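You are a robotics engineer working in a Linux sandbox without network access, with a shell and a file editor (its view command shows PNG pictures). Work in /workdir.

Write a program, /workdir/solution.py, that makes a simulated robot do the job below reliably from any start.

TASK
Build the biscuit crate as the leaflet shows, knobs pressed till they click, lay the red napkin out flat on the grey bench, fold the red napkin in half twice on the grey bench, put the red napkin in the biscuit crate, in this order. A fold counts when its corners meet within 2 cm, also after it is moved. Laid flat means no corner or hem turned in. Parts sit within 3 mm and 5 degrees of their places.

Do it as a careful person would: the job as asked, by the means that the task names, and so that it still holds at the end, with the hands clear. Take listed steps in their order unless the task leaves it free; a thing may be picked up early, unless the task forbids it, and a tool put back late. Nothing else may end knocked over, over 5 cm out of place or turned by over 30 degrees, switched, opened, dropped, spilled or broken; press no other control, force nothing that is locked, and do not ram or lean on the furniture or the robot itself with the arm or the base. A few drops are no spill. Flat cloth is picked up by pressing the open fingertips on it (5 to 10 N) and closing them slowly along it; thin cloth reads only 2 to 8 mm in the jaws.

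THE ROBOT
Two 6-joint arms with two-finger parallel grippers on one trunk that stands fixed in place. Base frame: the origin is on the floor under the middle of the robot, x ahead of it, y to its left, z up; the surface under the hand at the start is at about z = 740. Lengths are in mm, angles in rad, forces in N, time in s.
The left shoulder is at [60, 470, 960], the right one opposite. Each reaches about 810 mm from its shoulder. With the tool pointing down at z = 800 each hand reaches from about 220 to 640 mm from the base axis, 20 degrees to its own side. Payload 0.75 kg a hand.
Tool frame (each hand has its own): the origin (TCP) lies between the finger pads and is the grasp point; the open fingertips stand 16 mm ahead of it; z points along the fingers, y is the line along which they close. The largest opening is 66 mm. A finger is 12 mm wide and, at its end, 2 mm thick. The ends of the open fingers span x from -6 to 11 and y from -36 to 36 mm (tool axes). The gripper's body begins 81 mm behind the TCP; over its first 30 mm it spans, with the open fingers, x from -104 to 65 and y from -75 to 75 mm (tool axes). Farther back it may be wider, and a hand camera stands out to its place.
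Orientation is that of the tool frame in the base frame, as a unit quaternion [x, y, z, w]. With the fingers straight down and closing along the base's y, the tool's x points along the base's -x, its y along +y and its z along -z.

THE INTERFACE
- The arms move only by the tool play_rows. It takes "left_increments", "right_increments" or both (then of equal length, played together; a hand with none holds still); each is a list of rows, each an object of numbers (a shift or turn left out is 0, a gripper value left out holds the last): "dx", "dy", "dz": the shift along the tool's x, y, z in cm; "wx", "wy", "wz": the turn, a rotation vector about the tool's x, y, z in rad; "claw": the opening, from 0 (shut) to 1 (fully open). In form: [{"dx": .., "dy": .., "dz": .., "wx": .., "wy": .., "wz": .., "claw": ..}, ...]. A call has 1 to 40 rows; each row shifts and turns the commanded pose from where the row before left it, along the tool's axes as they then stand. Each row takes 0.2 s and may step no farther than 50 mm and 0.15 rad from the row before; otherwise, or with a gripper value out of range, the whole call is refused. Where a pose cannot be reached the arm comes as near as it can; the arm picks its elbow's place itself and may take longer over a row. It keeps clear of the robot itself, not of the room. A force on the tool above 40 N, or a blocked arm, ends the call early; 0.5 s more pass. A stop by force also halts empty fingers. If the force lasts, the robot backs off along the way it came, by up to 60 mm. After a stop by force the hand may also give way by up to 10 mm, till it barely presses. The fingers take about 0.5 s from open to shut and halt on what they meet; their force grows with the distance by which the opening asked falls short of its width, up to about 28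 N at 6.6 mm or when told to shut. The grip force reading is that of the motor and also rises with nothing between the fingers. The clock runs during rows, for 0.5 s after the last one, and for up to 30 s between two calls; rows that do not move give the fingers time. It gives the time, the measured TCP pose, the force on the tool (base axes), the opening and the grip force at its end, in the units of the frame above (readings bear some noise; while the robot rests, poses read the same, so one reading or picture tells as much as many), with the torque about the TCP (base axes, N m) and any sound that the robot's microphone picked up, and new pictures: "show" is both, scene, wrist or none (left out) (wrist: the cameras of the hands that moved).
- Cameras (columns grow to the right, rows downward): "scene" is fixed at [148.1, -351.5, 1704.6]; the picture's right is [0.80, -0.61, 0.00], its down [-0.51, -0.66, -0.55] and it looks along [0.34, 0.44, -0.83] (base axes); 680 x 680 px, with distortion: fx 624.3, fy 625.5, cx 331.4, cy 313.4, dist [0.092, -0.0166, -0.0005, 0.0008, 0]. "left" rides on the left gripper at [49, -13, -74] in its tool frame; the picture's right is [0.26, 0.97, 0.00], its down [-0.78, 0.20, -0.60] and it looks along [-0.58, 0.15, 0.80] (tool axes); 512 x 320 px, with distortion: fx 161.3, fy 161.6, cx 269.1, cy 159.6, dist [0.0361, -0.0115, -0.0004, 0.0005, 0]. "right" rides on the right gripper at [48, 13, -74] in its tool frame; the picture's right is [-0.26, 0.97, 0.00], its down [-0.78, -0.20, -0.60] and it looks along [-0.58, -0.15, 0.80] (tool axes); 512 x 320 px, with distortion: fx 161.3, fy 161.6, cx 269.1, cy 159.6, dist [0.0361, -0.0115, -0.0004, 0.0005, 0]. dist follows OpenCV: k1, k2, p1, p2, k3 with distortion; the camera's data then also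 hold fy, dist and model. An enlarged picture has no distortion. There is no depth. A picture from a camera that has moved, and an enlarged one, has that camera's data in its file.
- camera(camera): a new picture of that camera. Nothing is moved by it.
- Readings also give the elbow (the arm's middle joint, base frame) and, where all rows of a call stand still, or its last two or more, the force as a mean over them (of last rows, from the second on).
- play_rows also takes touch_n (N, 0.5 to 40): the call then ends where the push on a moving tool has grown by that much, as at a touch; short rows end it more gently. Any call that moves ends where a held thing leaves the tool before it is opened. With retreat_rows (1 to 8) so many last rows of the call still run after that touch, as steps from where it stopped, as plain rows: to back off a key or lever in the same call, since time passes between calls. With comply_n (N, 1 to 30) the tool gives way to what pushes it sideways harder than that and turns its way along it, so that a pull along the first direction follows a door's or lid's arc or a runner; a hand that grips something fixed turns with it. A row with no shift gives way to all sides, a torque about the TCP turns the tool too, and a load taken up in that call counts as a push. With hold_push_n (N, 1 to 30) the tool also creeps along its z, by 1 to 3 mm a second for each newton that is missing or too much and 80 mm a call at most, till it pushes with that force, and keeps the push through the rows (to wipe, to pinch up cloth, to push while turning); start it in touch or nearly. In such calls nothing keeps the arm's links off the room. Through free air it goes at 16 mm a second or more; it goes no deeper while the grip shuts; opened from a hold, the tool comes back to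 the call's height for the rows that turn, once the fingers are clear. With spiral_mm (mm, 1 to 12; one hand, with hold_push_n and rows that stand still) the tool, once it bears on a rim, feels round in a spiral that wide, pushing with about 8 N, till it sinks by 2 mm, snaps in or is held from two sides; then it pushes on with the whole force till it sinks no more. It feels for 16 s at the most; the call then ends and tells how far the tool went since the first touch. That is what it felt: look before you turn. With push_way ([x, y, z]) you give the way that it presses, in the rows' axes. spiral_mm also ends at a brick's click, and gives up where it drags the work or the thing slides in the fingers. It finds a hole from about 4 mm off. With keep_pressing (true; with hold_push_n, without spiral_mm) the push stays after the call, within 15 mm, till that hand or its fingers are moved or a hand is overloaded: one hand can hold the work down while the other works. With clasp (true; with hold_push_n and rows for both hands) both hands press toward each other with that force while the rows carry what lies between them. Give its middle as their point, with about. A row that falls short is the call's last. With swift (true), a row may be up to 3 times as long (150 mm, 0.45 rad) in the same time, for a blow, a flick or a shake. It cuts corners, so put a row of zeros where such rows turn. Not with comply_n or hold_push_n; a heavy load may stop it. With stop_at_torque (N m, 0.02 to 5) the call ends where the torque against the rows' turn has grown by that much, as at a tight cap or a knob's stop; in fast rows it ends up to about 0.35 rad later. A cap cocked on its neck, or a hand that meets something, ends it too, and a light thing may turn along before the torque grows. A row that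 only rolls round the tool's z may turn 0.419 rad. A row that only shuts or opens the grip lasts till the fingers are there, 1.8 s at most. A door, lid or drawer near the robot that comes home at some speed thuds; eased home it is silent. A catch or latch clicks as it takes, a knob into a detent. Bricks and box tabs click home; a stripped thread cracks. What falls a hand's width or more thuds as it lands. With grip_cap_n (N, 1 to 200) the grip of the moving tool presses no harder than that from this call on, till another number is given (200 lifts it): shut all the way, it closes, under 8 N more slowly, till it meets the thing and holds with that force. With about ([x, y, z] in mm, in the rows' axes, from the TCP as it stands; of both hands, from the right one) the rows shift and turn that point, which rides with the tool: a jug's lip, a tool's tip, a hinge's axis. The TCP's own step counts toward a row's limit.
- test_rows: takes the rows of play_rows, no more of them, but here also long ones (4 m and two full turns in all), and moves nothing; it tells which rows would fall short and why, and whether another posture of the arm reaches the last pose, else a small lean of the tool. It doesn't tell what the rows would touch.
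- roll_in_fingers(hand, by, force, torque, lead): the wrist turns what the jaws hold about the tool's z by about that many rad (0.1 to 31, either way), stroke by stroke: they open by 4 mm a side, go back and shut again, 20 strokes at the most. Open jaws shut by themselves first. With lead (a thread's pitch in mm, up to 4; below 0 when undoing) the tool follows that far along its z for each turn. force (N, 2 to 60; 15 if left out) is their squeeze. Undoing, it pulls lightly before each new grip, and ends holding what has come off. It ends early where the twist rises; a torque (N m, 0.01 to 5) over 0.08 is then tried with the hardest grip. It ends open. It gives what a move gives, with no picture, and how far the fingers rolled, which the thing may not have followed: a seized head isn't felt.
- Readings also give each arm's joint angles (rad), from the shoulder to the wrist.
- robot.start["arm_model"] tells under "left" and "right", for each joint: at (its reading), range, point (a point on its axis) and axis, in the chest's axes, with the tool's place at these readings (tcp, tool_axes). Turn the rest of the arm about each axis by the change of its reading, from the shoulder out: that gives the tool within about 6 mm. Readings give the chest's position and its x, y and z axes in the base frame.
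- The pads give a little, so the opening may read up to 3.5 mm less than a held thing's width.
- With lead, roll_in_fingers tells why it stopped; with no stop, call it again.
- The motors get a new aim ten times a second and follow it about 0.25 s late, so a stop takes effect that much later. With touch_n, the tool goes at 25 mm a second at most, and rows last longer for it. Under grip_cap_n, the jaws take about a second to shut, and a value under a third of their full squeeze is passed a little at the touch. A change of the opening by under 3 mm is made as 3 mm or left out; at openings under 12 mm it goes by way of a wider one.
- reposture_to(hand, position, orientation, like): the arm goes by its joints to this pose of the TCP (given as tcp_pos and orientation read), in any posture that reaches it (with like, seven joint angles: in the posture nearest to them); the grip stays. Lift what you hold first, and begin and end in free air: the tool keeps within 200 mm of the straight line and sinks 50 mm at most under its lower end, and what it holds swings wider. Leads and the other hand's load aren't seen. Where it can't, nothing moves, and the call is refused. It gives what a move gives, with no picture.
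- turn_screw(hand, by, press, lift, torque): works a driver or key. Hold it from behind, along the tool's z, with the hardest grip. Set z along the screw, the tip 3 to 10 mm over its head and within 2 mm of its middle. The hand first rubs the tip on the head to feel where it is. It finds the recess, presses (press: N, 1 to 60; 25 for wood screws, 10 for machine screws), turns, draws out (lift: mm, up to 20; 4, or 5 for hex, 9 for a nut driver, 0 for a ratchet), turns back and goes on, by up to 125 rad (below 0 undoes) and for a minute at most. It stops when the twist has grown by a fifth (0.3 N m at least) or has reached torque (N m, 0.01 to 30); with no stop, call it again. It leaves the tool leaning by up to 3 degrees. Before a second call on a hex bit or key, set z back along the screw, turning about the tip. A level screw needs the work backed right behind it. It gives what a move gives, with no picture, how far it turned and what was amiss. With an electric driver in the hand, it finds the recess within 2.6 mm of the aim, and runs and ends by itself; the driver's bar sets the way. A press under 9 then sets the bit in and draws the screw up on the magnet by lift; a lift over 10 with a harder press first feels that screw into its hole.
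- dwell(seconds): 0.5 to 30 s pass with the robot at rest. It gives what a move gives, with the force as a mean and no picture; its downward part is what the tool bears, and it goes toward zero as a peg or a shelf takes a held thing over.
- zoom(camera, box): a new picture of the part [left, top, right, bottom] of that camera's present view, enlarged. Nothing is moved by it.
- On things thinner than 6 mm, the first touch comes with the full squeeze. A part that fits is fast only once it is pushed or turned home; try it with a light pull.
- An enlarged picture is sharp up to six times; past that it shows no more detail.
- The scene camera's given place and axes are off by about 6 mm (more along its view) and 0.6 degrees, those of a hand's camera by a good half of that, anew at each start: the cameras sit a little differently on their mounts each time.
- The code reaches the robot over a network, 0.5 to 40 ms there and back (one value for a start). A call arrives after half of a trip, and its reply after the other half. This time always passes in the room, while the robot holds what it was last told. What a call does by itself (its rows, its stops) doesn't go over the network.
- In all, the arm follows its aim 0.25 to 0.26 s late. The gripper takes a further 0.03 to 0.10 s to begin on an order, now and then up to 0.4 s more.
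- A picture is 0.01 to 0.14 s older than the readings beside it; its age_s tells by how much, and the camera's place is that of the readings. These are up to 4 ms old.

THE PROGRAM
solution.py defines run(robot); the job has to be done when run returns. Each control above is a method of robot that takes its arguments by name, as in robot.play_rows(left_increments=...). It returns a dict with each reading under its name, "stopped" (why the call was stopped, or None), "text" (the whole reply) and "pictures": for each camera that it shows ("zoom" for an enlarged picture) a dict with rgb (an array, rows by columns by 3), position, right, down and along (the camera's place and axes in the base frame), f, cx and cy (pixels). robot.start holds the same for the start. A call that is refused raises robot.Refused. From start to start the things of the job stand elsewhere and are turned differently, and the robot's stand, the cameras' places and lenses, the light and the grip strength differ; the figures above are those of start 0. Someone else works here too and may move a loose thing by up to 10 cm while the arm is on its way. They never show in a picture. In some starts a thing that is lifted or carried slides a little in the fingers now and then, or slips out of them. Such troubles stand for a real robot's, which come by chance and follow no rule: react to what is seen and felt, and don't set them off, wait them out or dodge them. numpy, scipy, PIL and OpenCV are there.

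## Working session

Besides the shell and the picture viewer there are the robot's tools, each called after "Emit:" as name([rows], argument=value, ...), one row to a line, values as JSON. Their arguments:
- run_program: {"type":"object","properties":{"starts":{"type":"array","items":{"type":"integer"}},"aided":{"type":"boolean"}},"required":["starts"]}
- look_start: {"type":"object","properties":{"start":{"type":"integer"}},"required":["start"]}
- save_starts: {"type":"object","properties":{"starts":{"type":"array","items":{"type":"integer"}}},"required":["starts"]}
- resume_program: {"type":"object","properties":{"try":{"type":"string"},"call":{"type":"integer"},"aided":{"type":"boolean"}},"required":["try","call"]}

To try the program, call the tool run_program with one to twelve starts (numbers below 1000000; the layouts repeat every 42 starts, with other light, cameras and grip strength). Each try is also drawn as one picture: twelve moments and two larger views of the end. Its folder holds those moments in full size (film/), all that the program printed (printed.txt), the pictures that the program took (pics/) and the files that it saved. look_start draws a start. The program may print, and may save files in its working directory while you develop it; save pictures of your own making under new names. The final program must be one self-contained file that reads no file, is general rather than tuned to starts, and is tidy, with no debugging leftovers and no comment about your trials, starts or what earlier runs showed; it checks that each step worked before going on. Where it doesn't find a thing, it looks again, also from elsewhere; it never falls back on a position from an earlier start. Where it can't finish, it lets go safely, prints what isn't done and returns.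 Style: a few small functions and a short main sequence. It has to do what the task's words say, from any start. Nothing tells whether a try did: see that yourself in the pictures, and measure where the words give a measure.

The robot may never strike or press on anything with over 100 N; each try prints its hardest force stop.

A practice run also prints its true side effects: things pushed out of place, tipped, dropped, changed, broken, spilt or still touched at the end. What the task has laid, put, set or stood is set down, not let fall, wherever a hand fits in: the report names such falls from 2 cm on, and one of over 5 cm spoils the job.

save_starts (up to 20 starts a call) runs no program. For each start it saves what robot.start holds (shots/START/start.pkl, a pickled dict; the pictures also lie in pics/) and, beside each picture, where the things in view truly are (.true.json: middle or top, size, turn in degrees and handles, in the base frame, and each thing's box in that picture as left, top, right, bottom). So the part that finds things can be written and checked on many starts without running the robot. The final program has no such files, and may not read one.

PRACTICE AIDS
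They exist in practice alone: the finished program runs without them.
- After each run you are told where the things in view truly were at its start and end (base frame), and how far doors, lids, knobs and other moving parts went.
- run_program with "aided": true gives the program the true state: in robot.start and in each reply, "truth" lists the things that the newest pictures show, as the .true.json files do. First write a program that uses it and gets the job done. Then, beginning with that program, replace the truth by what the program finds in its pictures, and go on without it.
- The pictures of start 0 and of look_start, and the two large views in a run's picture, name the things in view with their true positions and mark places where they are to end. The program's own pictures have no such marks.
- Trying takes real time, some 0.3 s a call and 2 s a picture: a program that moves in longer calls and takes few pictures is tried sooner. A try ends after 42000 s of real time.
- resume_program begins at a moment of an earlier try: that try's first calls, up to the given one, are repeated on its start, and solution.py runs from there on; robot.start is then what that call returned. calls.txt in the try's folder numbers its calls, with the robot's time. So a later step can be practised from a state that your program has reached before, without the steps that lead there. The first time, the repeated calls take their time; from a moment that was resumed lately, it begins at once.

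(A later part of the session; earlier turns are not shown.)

```bash
cd /workdir; cat lib/a_geom.py lib/base0.py lib/g_arm.py lib/h_cell.py lib/i_find.py
```

```text
import contextlib
import itertools

import cv2
import numpy as np
from scipy import ndimage
from scipy.linalg import block_diag
from scipy.optimize import least_squares
from scipy.spatial import ConvexHull
from scipy.spatial.transform import Rotation

BENCH = 740.0          # height of the bench top
TIP = 16.0             # the fingertips stand this far ahead of the TCP
OPENING = 66.0
X, Y, Z = np.eye(3)


class Failed(Exception):
    """A step did not work."""


# ---------------------------------------------------------------- geometry

def unit(v):
    v = np.asarray(v, float)
    return v / (np.linalg.norm(v, axis=-1, keepdims=True) + 1e-12)


def rotation(vector):
    return cv2.Rodrigues(np.asarray(vector, float))[0]


def turn(axis, degrees):
    return rotation(unit(axis) * np.radians(degrees))


def frame(p=(0, 0, 0), R=None):
    T = np.eye(4)
    T[:3, 3] = p
    if R is not None:
        T[:3, :3] = R
    return T


def inv(T):
    return frame(-T[:3, :3].T @ T[:3, 3], T[:3, :3].T)


def apply(T, points):
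    return np.asarray(points, float) @ T[:3, :3].T + T[:3, 3]


def shifted(T, by):
    return frame(T[:3, 3] + by, T[:3, :3])


def nudged(T, step):
    """T shifted by step[:3] and turned about its own origin by step[3:], both in base axes."""
    return frame(T[:3, 3] + step[:3], rotation(step[3:]) @ T[:3, :3])


def gap(A, B):
    """The step with which nudged() takes A to B."""
    return np.r_[B[:3, 3] - A[:3, 3], Rotation.from_matrix(B[:3, :3] @ A[:3, :3].T).as_rotvec()]


def heading(v):
    return float(np.degrees(np.arctan2(v[1], v[0])))


def wrap(degrees, period=360.0):
    return (degrees + period / 2) % period - period / 2


def level(degrees):
    return turn(Z, degrees)[:, 0]


def pointing_down(yaw=0.0, lean=0.0, toward=0.0):
    """Tool axes with the fingers down, turned by yaw, then leaning so that they point toward a heading."""
    return turn(np.cross(level(toward), Z), lean) @ turn(Z, yaw) @ np.diag([-1.0, 1.0, -1.0])
import numpy as np, time, os, pickle, sys, cv2
from scipy.spatial.transform import Rotation as Rot
np.set_printoptions(precision=1,suppress=True,linewidth=200)
def pose(r,h): return np.array(r[h+'_tcp_pos'],float), Rot.from_quat(r[h+'_orientation']).as_matrix()
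def rows(p0,R0,p1,R1,step=40,ang=0.13,claw=None):
    w=Rot.from_matrix(R0.T@R1).as_rotvec()
    n=max(1,int(np.ceil(max(np.linalg.norm(p1-p0)/step,np.linalg.norm(w)/ang))))
    out=[];R=R0
    for i in range(n):
        d=R.T@(p1-p0)/n/10
        row=dict(dx=d[0],dy=d[1],dz=d[2],wx=w[0]/n,wy=w[1]/n,wz=w[2]/n)
        if claw is not None: row['claw']=claw
        out.append({k:float(v) for k,v in row.items()}); R=R@Rot.from_rotvec(w/n).as_matrix()
    return out
DOWN=np.diag([-1.,1,-1])
def Rz(a): return Rot.from_euler('z',a,degrees=True).as_matrix()
def Ry(a): return Rot.from_euler('y',a,degrees=True).as_matrix()
def Rx(a): return Rot.from_euler('x',a,degrees=True).as_matrix()
class X:
    def __init__(s,robot):
        s.robot=robot; s.r=robot.start; s.cmd={h:pose(s.r,h) for h in ('left','right')}; s.t0=time.time(); s.cams=dict(s.r['pictures']); s.log=[]
    def rep(s,h,tag=''):
        r=s.r; p,R=pose(r,h); print(tag,'t',r['clock'],h,'p',p,'err',p-s.cmd[h][0],'rerr',np.degrees(Rot.from_matrix(R@s.cmd[h][1].T).as_rotvec()),'F',r[h+'_wrist_force'],r['stopped'],'w',r[h+'_width'],r[h+'_grasp_force'])
    def go(s,h,p,R=None,step=40,ang=0.13,quiet=False,hold=0,**k):
        p=np.array(p,float); R=s.cmd[h][1] if R is None else R
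        rr=rows(*s.cmd[h],p,R,step,ang,claw=k.pop('claw',None))+[{'dx':0}]*hold; s.cmd[h]=(p,R)
        for i in range(0,len(rr),40):
            s.r=s.robot.play_rows(**{h+'_increments':rr[i:i+40]},**k)
        s.cams.update(s.r['pictures'])
        if not quiet: s.rep(h)
        return s.r
    def zoomat(s,cam,P,half):
        c=s.cams[cam]; d=np.array(P)-c['position']; z=d@c['along']; x,y=d@c['right']/z,d@c['down']/z
        r2=x*x+y*y; k=1+c['dist'][0]*r2+c['dist'][1]*r2*r2
        u,v=c['cx']+c['f']*x*k,c['cy']+c['f']*y*k
        H,W=c['rgb'].shape[:2]; hw=half; hh=half*H/W
        u=np.clip(u,hw,W-hw); v=np.clip(v,hh,H-hh)
        return s.robot.zoom(camera=cam,box=[int(u-hw),int(v-hh),int(u+hw),int(v+hh)])['pictures']['zoom']


# ---------------------------------------------------------------- arms

UPPER, FOREARM, HAND, ELBOW_OFFSET = 305.85, 300.0, 199.8, 0.196
FLANGE = np.array([[0.0, 0, 1], [0, 1, 0], [-1, 0, 0]])
LIMITS = np.array([[-2.9, 2.9], [-1.7, 1.19], [0.5, 2.9], [-2.9, 2.9], [-1.65, 2.05], [-2.9, 2.9]])
SLACK = 10.0
EASY = np.array([0, 0, 0, 0, 1.0, 0])
STIFFNESS = np.array([200, 200, 200, 60, 60, 60]) * 1e3      # N mm / rad
HAND_BOXES = (((-26, 26), (-79, 79), (-98, -70)), ((20, 69), (-35, 35), (-95, -64)),      # the hand's body in tool axes, with a margin
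              ((-122, -22), (-28, 28), (-140, -88)), ((-45, 45), (-45, 45), (-250, -98)))
HAND_CORNERS = np.vstack([block(*box) for box in HAND_BOXES])
HAND_BALLS = np.array([[-87, 0, -116, 41], [-2, -26, -75, 62], [-2, 26, -75, 62], [41, 0, -86, 36], [0, 0, -172, 53]])


def links(q):
    """Elbow, wrist and tool pose at the joint angles q, from the shoulder."""
    waist = rotation(q[0] * Z)
    fore = waist @ rotation((q[1] + q[2] - np.pi / 2) * Y) @ rotation(q[3] * X)
    R = fore @ rotation(q[4] * Y) @ rotation(q[5] * X) @ FLANGE
    elbow = UPPER * waist @ [np.sin(q[1] + ELBOW_OFFSET), 0, np.cos(q[1] + ELBOW_OFFSET)]
    wrist = elbow + FOREARM * fore[:, 0]
    return elbow, wrist, frame(wrist + HAND * R[:, 2], R)


def angles(T, near):
    """Joint angles for a tool pose (from the shoulder), the wrist's as near as can be to `near`."""
    w = T[:3, 3] - HAND * T[:3, 2]
    span = np.linalg.norm(w)
    bend = np.arccos(np.clip((span ** 2 - UPPER ** 2 - FOREARM ** 2) / (2 * UPPER * FOREARM), -1, 1))
    q = [np.arctan2(w[1], w[0]),
         np.arccos(w[2] / span) - np.arctan2(FOREARM * np.sin(bend), UPPER + FOREARM * np.cos(bend)) - ELBOW_OFFSET,
         bend + ELBOW_OFFSET]
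    rest = (rotation(q[0] * Z) @ rotation((q[1] + q[2] - np.pi / 2) * Y)).T @ T[:3, :3] @ FLANGE.T
    a, b, c = np.arctan2(rest[1, 0], -rest[2, 0]), np.arccos(np.clip(rest[0, 0], -1, 1)), np.arctan2(rest[0, 1], rest[0, 2])
    wrists = [near[3:] + wrap(np.array(v) - near[3:], 2 * np.pi) for v in ((a, b, c), (a + np.pi, -b, c + np.pi))]
    return np.r_[q, min(wrists, key=lambda v: np.abs(v - near[3:]) @ [1, 1, 0.3])]


def off_trunk(q):
    """How far the hand, as balls (middle and radius), stays from the trunk and from the foot of its arm."""
    x, y, z = apply(links(q)[2], HAND_BALLS[:, :3]).T
    outside = (x - 109, z + 135), (np.hypot(x, y) - 103, z + 81), (np.hypot(x, y) - 74, z + 37)
    return (np.linalg.norm(np.maximum(outside, 0), axis=1) - HAND_BALLS[:, 3]).min()


def between_hands(A, B):
    """How far two hands, as balls, stay from each other."""
    a, b = (apply(T, HAND_BALLS[:, :3]) for T in (A, B))
    return (np.linalg.norm(a[:, None] - b, axis=-1) - HAND_BALLS[:, 3] - HAND_BALLS[:, 3:]).min()


def lags(q):
    """How far friction and weight hold each joint back while its reading rises, and while it falls."""
    lifting = 0.65 + 0.004 * np.hypot(*links(q)[1][:2])
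    return np.radians([[-0.12, 0.25, 0.0, -0.15, -0.25, -0.15], [0.12, lifting, 0.7, 0.15, 0.25, 0.15]])


def line(start, *stops, step=25.0):
    """Poses along straight lines from the start through the stops."""
    path = [start]
    for T in stops:
        A, d = path[-1], gap(path[-1], T)
        n = int(np.ceil(max(np.linalg.norm(d[:3]) / step, np.linalg.norm(d[3:]) / min(0.1, step / 150), 0.5)))
        path += [nudged(A, d * (i + 1) / n) for i in range(n)]
    return path[1:]


def stop_in(reply):
    """Why a call ended early, if it did."""
    return reply["stopped"] or ("out of reach" if "out of reach" in reply["text"] else None)


class Arm:
    """One arm. pose is where the tool truly is, goal where it was last sent, aim what the motors were told for that."""

    def __init__(self, robot, side):
        self.robot, self.side, self.camera = robot, side, Camera(robot, side)
        self.signs = np.array([-1, 1, 1, -1, 1, -1]) if side == "left" else np.ones(6)
        self.shoulder = np.add(robot.start["chest position"], robot.start["arm_model"][side]["point"][1])
        self.errors = np.zeros(15)       # of the joints' zeros, of the shoulder's place, and of the camera's mount
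        self.sightings, self.clicks = [], 0
        self.read(robot.start)
        self.goal, self.q, self.aim, self.way = self.pose, self.joints, self.told(self.joints), np.ones(6)
        self.at, self.trim = self.joints, np.zeros(6)
        self.inner = 1                   # which finger, by the tool's y, is on the side of the cloth that the hand holds
        self.wall = 618.0                # the room's left wall lies beyond this
        self.mount = inv(self.aim) @ self.camera.first.eye

    def read(self, reply):
        get = lambda name: np.array(reply[f"{self.side}_{name}"], float)
        told = frame(get("tcp_pos") - self.shoulder, Rotation.from_quat(get("orientation")).as_matrix())
        self.joints = angles(told, np.delete(get("joint angles"), 2) * self.signs)
        self.width, self.squeeze = float(get("width")), float(get("grasp_force"))
        self.force = get("wrist_force") #D
        self.stopped, self.clock = stop_in(reply), reply["clock"]
        self.clicks += any(line.startswith("heard") and ("snap" in line or "click" in line) for line in reply["text"].splitlines())

    @property
    def pose(self):
        return self.forward(self.joints, self.errors)

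    def bones(self, q):
        """Points along the upper arm, the forearm and the hand."""
        elbow, wrist, tool = links(q)
        return np.linspace([0 * Z, elbow, wrist], [elbow, wrist, tool[:3, 3]], 16, axis=1) + self.shoulder

    def told(self, q):
        return shifted(links(q)[2], self.shoulder)

    def forward(self, q, errors):
        return shifted(links(q + errors[:6])[2], self.shoulder + errors[6:9])

    def posture(self, T, near=EASY, slack=0.0):
        """The joint readings at which the tool truly is at T; None where it is out of reach.
        Plans keep a margin, of which a move may use some (slack, mm) for its corrections."""
        q = angles(shifted(T, -self.shoulder - self.errors[6:9]), near) - self.errors[:6]
        x, y, z = apply(T, HAND_CORNERS).T
        by_shelf, by_leaflet = (x > 500) & (y < -540 - slack), (y > -190) & (z < 1020) & (x > 655 + slack + 0.45 * (z - BENCH))
        clear = y.max() < self.wall + slack and not np.any(by_shelf | by_leaflet)
        within = np.all(np.abs(q - LIMITS.mean(1)) < np.ptp(LIMITS, axis=1) / 2 + 0.012 * slack)
        return q if clear and within and (x.min() > 220 or off_trunk(q) > 6 - 2 * slack) else None

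    def postures(self, path, q, slack=0.0):
        """The joint readings along a path that begins next to q; None where the arm cannot follow it."""
        found = [q]
        for T in path:
            found.append(self.posture(T, found[-1], slack))
            if found[-1] is None or np.abs(found[-1] - found[-2]).max() > 0.6:
                return None
        return found[1:]

    # the camera on the hand

    def joints_of(self, picture):
        return angles(shifted(picture.eye @ inv(self.mount), -self.shoulder), self.joints)

    def eye(self, q, errors=None):
        errors = self.errors if errors is None else errors
        return self.forward(q, errors) @ nudged(self.mount, errors[9:])

    def learn(self, q, eye):
        """Takes in where the camera was found to be at these joint readings, and works out the arm's errors anew."""
        noise = eye.doubt + np.diag(np.repeat([0.3, 0.001], 3)) ** 2
        self.sightings.append((q, eye.T, np.linalg.cholesky(np.linalg.inv(noise)).T))
        usual = np.r_[np.radians([1, 0.7, 0.7, 3, 3, 3]), 5, 5, 3, 4, 4, 4, np.radians([0.35] * 3)]
        misses = lambda x: np.concatenate([x] + [w @ gap(self.eye(q, x * usual), T) for q, T, w in self.sightings])
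        self.errors = least_squares(misses, self.errors / usual, loss="soft_l1", f_scale=3).x * usual

    # moving

    def aim_for(self, q, lead=True):
        """What to tell the motors for these readings."""
        if lead:
            moves = np.abs(q - self.at) > 0.0015
            self.way, self.at = np.where(moves, np.sign(q - self.at), self.way), np.where(moves, q, self.at)
        self.q = q
        return self.told(q - np.where(self.way > 0, *lags(q)) + self.trim)

    def aims(self, path, lead):
        postures = self.postures(path, self.q, SLACK)
        if postures is None:
            raise Failed(f"the {self.side} arm cannot reach {path[-1][:3, 3].round()}")
        return [self.aim] + [self.aim_for(q, lead) for q in postures]

    def took(self, reply, path, aims):
        """Notes a reply. After a stop the aim is about where the tool is."""
        self.read(reply)
        self.goal, self.aim = path[-1], aims[-1]
        if self.stopped:
            self.goal, self.q, self.aim, self.trim = self.pose, self.joints, self.told(self.joints - lags(self.joints).mean(0)), np.zeros(6)
        self.at = np.where(np.abs(self.joints - self.at) > 0.009, self.joints, self.at)

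    def play(self, path, width=None, lead=True, **options):
        return play({self: path}, width, lead, **options)

    def move(self, *stops, step=25.0, rest=0, **options):
        path = line(self.goal, *stops, step=step)
        return self.play(path + path[-1:] * rest, **options)

    def grip(self, width, rows=3, **options):
        self.play([self.goal] * rows, width, **options)

    def settle(self):
        """Reads the arm anew, and from now on allows for what its joints have fallen short by."""
        self.read(self.robot.dwell(seconds=0.5))
        self.trim += 0.5 * np.clip(self.q - self.joints, -0.008, 0.008)

    def relax(self, rows=2):
        """Stops pushing on whatever the tool touches."""
        self.play(line(self.goal, self.pose, step=6) + [self.pose] * rows, lead=False)

    def leaning(self, force):
        """The aim at which the tool, which rests on something, pushes on it with this force."""
        slopes = np.array([gap(links(self.q)[2], links(self.q + 1e-4 * d)[2])[:3] / 1e-4 for d in np.eye(6)])
        self.trim = slopes @ force / STIFFNESS
        return self.aim_for(self.q, False)

    def lean_on(self, force):
        aims = [self.aim] + line(self.aim, self.leaning(force), step=2.5)
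        return send({self: [self.goal]}, {self: aims + aims[-1:]})

    def rise(self, height, step=25.0):
        """Goes straight up as far as the arm can, and the rest of the way by raising its upper arm."""
        path = [self.goal] + line(self.goal, shifted(self.goal, max(height - self.goal[2, 3], 0) * Z), step=step)
        while len(path) > 1 and self.postures(path, self.q, SLACK) is None:
            path.pop()
        q = (self.postures(path, self.q, SLACK) or [self.q])[-1]
        while path[-1][2, 3] < height - 3 and q[1] > LIMITS[1, 0]:
            q = q - [0, step / 600, 0, 0, 0, 0]
            path.append(self.forward(q, self.errors))
        self.play(path[1:] or path)

    def off_wall(self, T, q):
        """A pose next to T with room for the hand to turn, and its posture; None if T has that room."""
        short = max(T[1, 3], (T[:3, 3] - HAND * T[:3, 2])[1]) + 135 - self.wall
        postures = self.postures(line(T, shifted(T, -short * Y)), q) if short > 0 else None
        return postures and (shifted(T, -short * Y), postures[-1])

    def swing(self, T, q=None):
        """Goes to T by the joints, through free air."""
        q = self.posture(T) if q is None else q
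        if q is None:
            raise Failed(f"the {self.side} arm cannot reach {T[:3, 3].round()}")
        leaving, coming = self.off_wall(self.goal, self.q), self.off_wall(T, q)
        if leaving:
            self.move(leaving[0])
        self.reposture(*(coming or (T, q)))
        if coming:
            self.move(T)

    def reposture(self, T, q):
        """One move by the joints or, where the robot finds no way at once, several that turn the wrist high over the bench."""
        if not self.by_joints(T, q):
            for wrist in np.linspace(self.joints[3:], q[3:], 5):
                high = np.r_[0.6 * self.signs[0], -0.1, 1.9, wrist]
                self.by_joints(self.forward(high, self.errors), high)
            if not self.by_joints(T, q):
                raise Failed(f"the {self.side} arm finds no way to {T[:3, 3].round()}")

    def by_joints(self, T, q):
        before, self.trim = (self.q, self.at, self.way), np.zeros(6)
        aim = self.aim_for(q)
        try:
            self.took(self.robot.reposture_to(
                hand=self.side, position=aim[:3, 3].tolist(), orientation=Rotation.from_matrix(aim[:3, :3]).as_quat().tolist(),
                like=np.insert(q * self.signs, 2, 0).tolist()), [T], [aim])
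        except self.robot.Refused as reason:
            log('   REFUSED swing', self.side, self.joints, q, str(reason)[:90])
            self.q, self.at, self.way = before
            return False
        return True


def play(paths, width=None, lead=True, **options):
    """Plays a path for one arm, or equally long ones for both. True if it ran to its end."""
    return send(paths, {arm: arm.aims(path, lead) for arm, path in paths.items()}, width, **options)


def send(paths, aims, width=None, jaws=None, **options):
    count = len(next(iter(aims.values()))) - 1
    rows = {arm: [] for arm in paths}
    for i, opening in enumerate(np.broadcast_to(width, count)):
        steps = {arm: gap(poses[i], poses[i + 1]) for arm, poses in aims.items()}
        parts = int(max(max(np.linalg.norm(d[:3]) / 48, np.linalg.norm(d[3:]) / 0.145) for d in steps.values())) + 1
        for (arm, d), k in itertools.product(steps.items(), range(parts)):
            axes = nudged(aims[arm][i], d * k / parts)[:3, :3]
            row = dict(zip(("dx", "dy", "dz", "wx", "wy", "wz"), (np.r_[d[:3] @ axes / 10, d[3:] @ axes] / parts).round(7).tolist()))
            rows[arm].append(row if opening is None or jaws is not None and arm not in jaws else dict(row, claw=float(opening) / OPENING))
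    first = next(iter(paths))
    for i in range(0, len(rows[first]), 40):
        reply = first.robot.play_rows(**{arm.side + "_increments": rows[arm][i:i + 40] for arm in paths}, **options)
        if stop_in(reply):
            break
    for arm, path in paths.items():
        arm.took(reply, path, aims[arm])
    return not stop_in(reply)


# ---------------------------------------------------------------- looking

CLOSE = (3, 1.5, 0.8, 0.6)               # how far (mm) the rounds of a fit look for an edge
NEAR = (8, 5) + CLOSE
FAR = (30, 20, 12) + NEAR
PATIENCE = 7000.0                        # seconds after which nothing is begun anew


class Cell:
    """The robot, and what is known of the things on the bench."""

    def __init__(self, robot):
        self.robot = robot
        self.arms = self.left, self.right = Arm(robot, "left"), Arm(robot, "right")
        self.scene = Camera(robot, "scene")
        self.scene_eye = self.scene.first.eye
        self.things, self.base, self.rack = [], None, None
        self.watcher = self.right        # the arm whose camera is on the crate
        self.chance = np.random.default_rng(0)     # varies the way of a renewed attempt
        self.missed = []                 # places where the napkin has just not been got hold of
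        self.layings = 0                 # how often in a row the open napkin has been laid out anew
        self.built = {}                  # the parts on the base, each with its place in the base's frame

    def has_time(self):
        return max(arm.clock for arm in self.arms) < PATIENCE

    def other(self, arm):
        return self.left if arm is self.right else self.right

    def place_crate(self, T):
        self.base.T = T
        for part, place in self.built.items():
            part.T = T @ place

    def views(self, regions, arms=(), scene=True, trust=1.0):
        """Enlarged pictures of each region (a set of points), each with a Guess of its camera."""
        views = []
        if scene:
            eye = Guess(self.scene_eye, None, 0.3 * trust, 0.02 * trust)
            views += [(self.scene.shoot(self.scene.box_round(points, eye.T)), eye) for points in regions]
        for arm in arms:
            pictures = [arm.camera.shoot(arm.camera.box_round(points, arm.eye(arm.joints))) for points in regions]
            eye = Guess(arm.eye(arm.joints_of(pictures[len(pictures) // 2])), None, trust, 0.15 * trust)
            views += [(picture, eye) for picture in pictures]
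        return views

    def fit(self, views, things, reaches=NEAR):
        fit(views, things, [t for t in self.things if t not in things], reaches)


def aimed(arm, target, distance, bearing, elevation, roll=0.0, off=25.0):
    """The tool pose from which the hand's camera sees the target clear of the fingers."""
    sight = -(np.cos(np.radians(elevation)) * level(bearing) + np.sin(np.radians(elevation)) * Z)
    right = unit(np.cross(Z, sight))
    axes = np.column_stack([right, np.cross(sight, right), sight]) @ turn(Z, roll) @ turn(X, -off)
    return frame(target - distance * sight, axes) @ inv(arm.mount)


def park(*arms):
    for arm in arms:
        T = frame([250, 470 if arm.side == "left" else -450, 1020], pointing_down())
        if not np.allclose(arm.goal, T):
            arm.swing(T)


def clear_view(cell, middle):
    """Takes the hands to where they hide least of a place from the scene camera."""
    arm, eye = cell.right, cell.scene_eye[:3, 3]
    sights = unit(np.r_[middle[:2], BENCH] + block(*[np.linspace(-210, 210, 11)] * 2, [0]) - eye)

    def hidden(T):
        body = arm.bones(arm.posture(T)).reshape(-1, 3) - eye
        return np.mean(np.linalg.norm(np.cross(sights[:, None], body), axis=-1).min(1) < 65)

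    park(*cell.arms)
    rest = min(arm.goal, frame([230, -620, 950], pointing_down(-40)), frame([760, -450, 930], pointing_down(0, 50)), key=hidden)
    if rest is not arm.goal:
        arm.swing(rest)


def calibrate(cell, arm, base):
    """Finds the errors of an arm's readings by looking at the crate's base from several sides."""
    side = 1 if arm.side == "left" else -1
    for distance, turned, elevation, roll in ((300, 0, 55, 0), (260, 35, 65, 50), (300, -30, 45, -40), (240, 20, 80, -50),
                                              (360, 30, 40, 10), (260, -15, 60, 60), (330, 0, 70, 0)):
        target = base.T[:3, 3] + 30 * Z
        T = aimed(arm, target, distance, heading(arm.shoulder - target) + side * turned, elevation, side * roll)
        if arm.posture(T) is None:
            continue
        arm.swing(T)
        arm.grip(OPENING, 1)
        base.expect(base.T)
        picture = arm.camera.shoot()
        eye = Guess(arm.eye(arm.joints_of(picture)), None, 10, 4)
        cell.fit([(picture, eye)], [base], (30,) + FAR)
        pictures = [arm.camera.shoot(arm.camera.box_round(apply(base.T, block(xs, ys, [0, 80])), eye.T, 0))
                    for xs in ((-140, -40), (40, 140)) for ys in ((-140, -40), (40, 140))]
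        cell.fit([(picture, eye) for picture in pictures], [base], CLOSE)
        log('cal', arm.side, base.matched, base.seen, gap(eye.prior, eye.T)[:3], np.degrees(gap(eye.prior, eye.T)[3:]))
        if base.share > 0.45:
            arm.learn(arm.joints_of(pictures[2]), eye)
    log('errors', np.degrees(arm.errors[:6]), arm.errors[6:12])


# ---------------------------------------------------------------- finding the parts

KIT = ((GREEN, -90, 8), (CREAM, -55, 8), (RED, -20, 8), (GREEN, 15, 8), (RAIL, 53, 20), (RAIL, 96, 20))   # as they stand on their board


def survey(cell):
    """Finds the base and the board of parts, and with them the scene camera's true place."""
    clear_view(cell, (450, 90))
    picture = cell.scene.shoot()
    base = Guess(frame([450, 100, BENCH]), BASE)
    parts = [Guess(frame([475, 400 + y, BENCH + z]), shape) for shape, y, z in KIT]
    rack = Guess(parts[1].T @ frame(17.5 * Y), RACK)
    scores = search(picture, picture.eye, [base], 250, range(-45, 45, 3)), search(picture, picture.eye, parts + [rack], 220, range(-30, 31, 3))
    cell.things = [base, *parts, rack]
    views = cell.views([base.corners, np.vstack([p.corners for p in parts])], trust=25)
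    for reaches in (NEAR, CLOSE):
        base.expect(base.T, (8, 8, 0), (0, 0, 3))
        for part in parts:
            part.expect(part.T, (8, 8, 0), (0.2, 0, 2))
        cell.fit(views, [base, *parts], reaches)
    rack.T = parts[1].T @ frame(17.5 * Y)
    cell.scene_eye = views[0][1].T
    draw('survey', views, cell.things[:-1], cell.things)
    log('survey', *scores, [round(t.share, 2) for t in cell.things], deg(gap(views[0][1].prior, views[0][1].T)))
    cell.base, cell.rack = base, rack
    cell.left.wall = max(cell.left.wall, parts[-1].T[1, 3] + 100)
    park(cell.right)
    return parts
```

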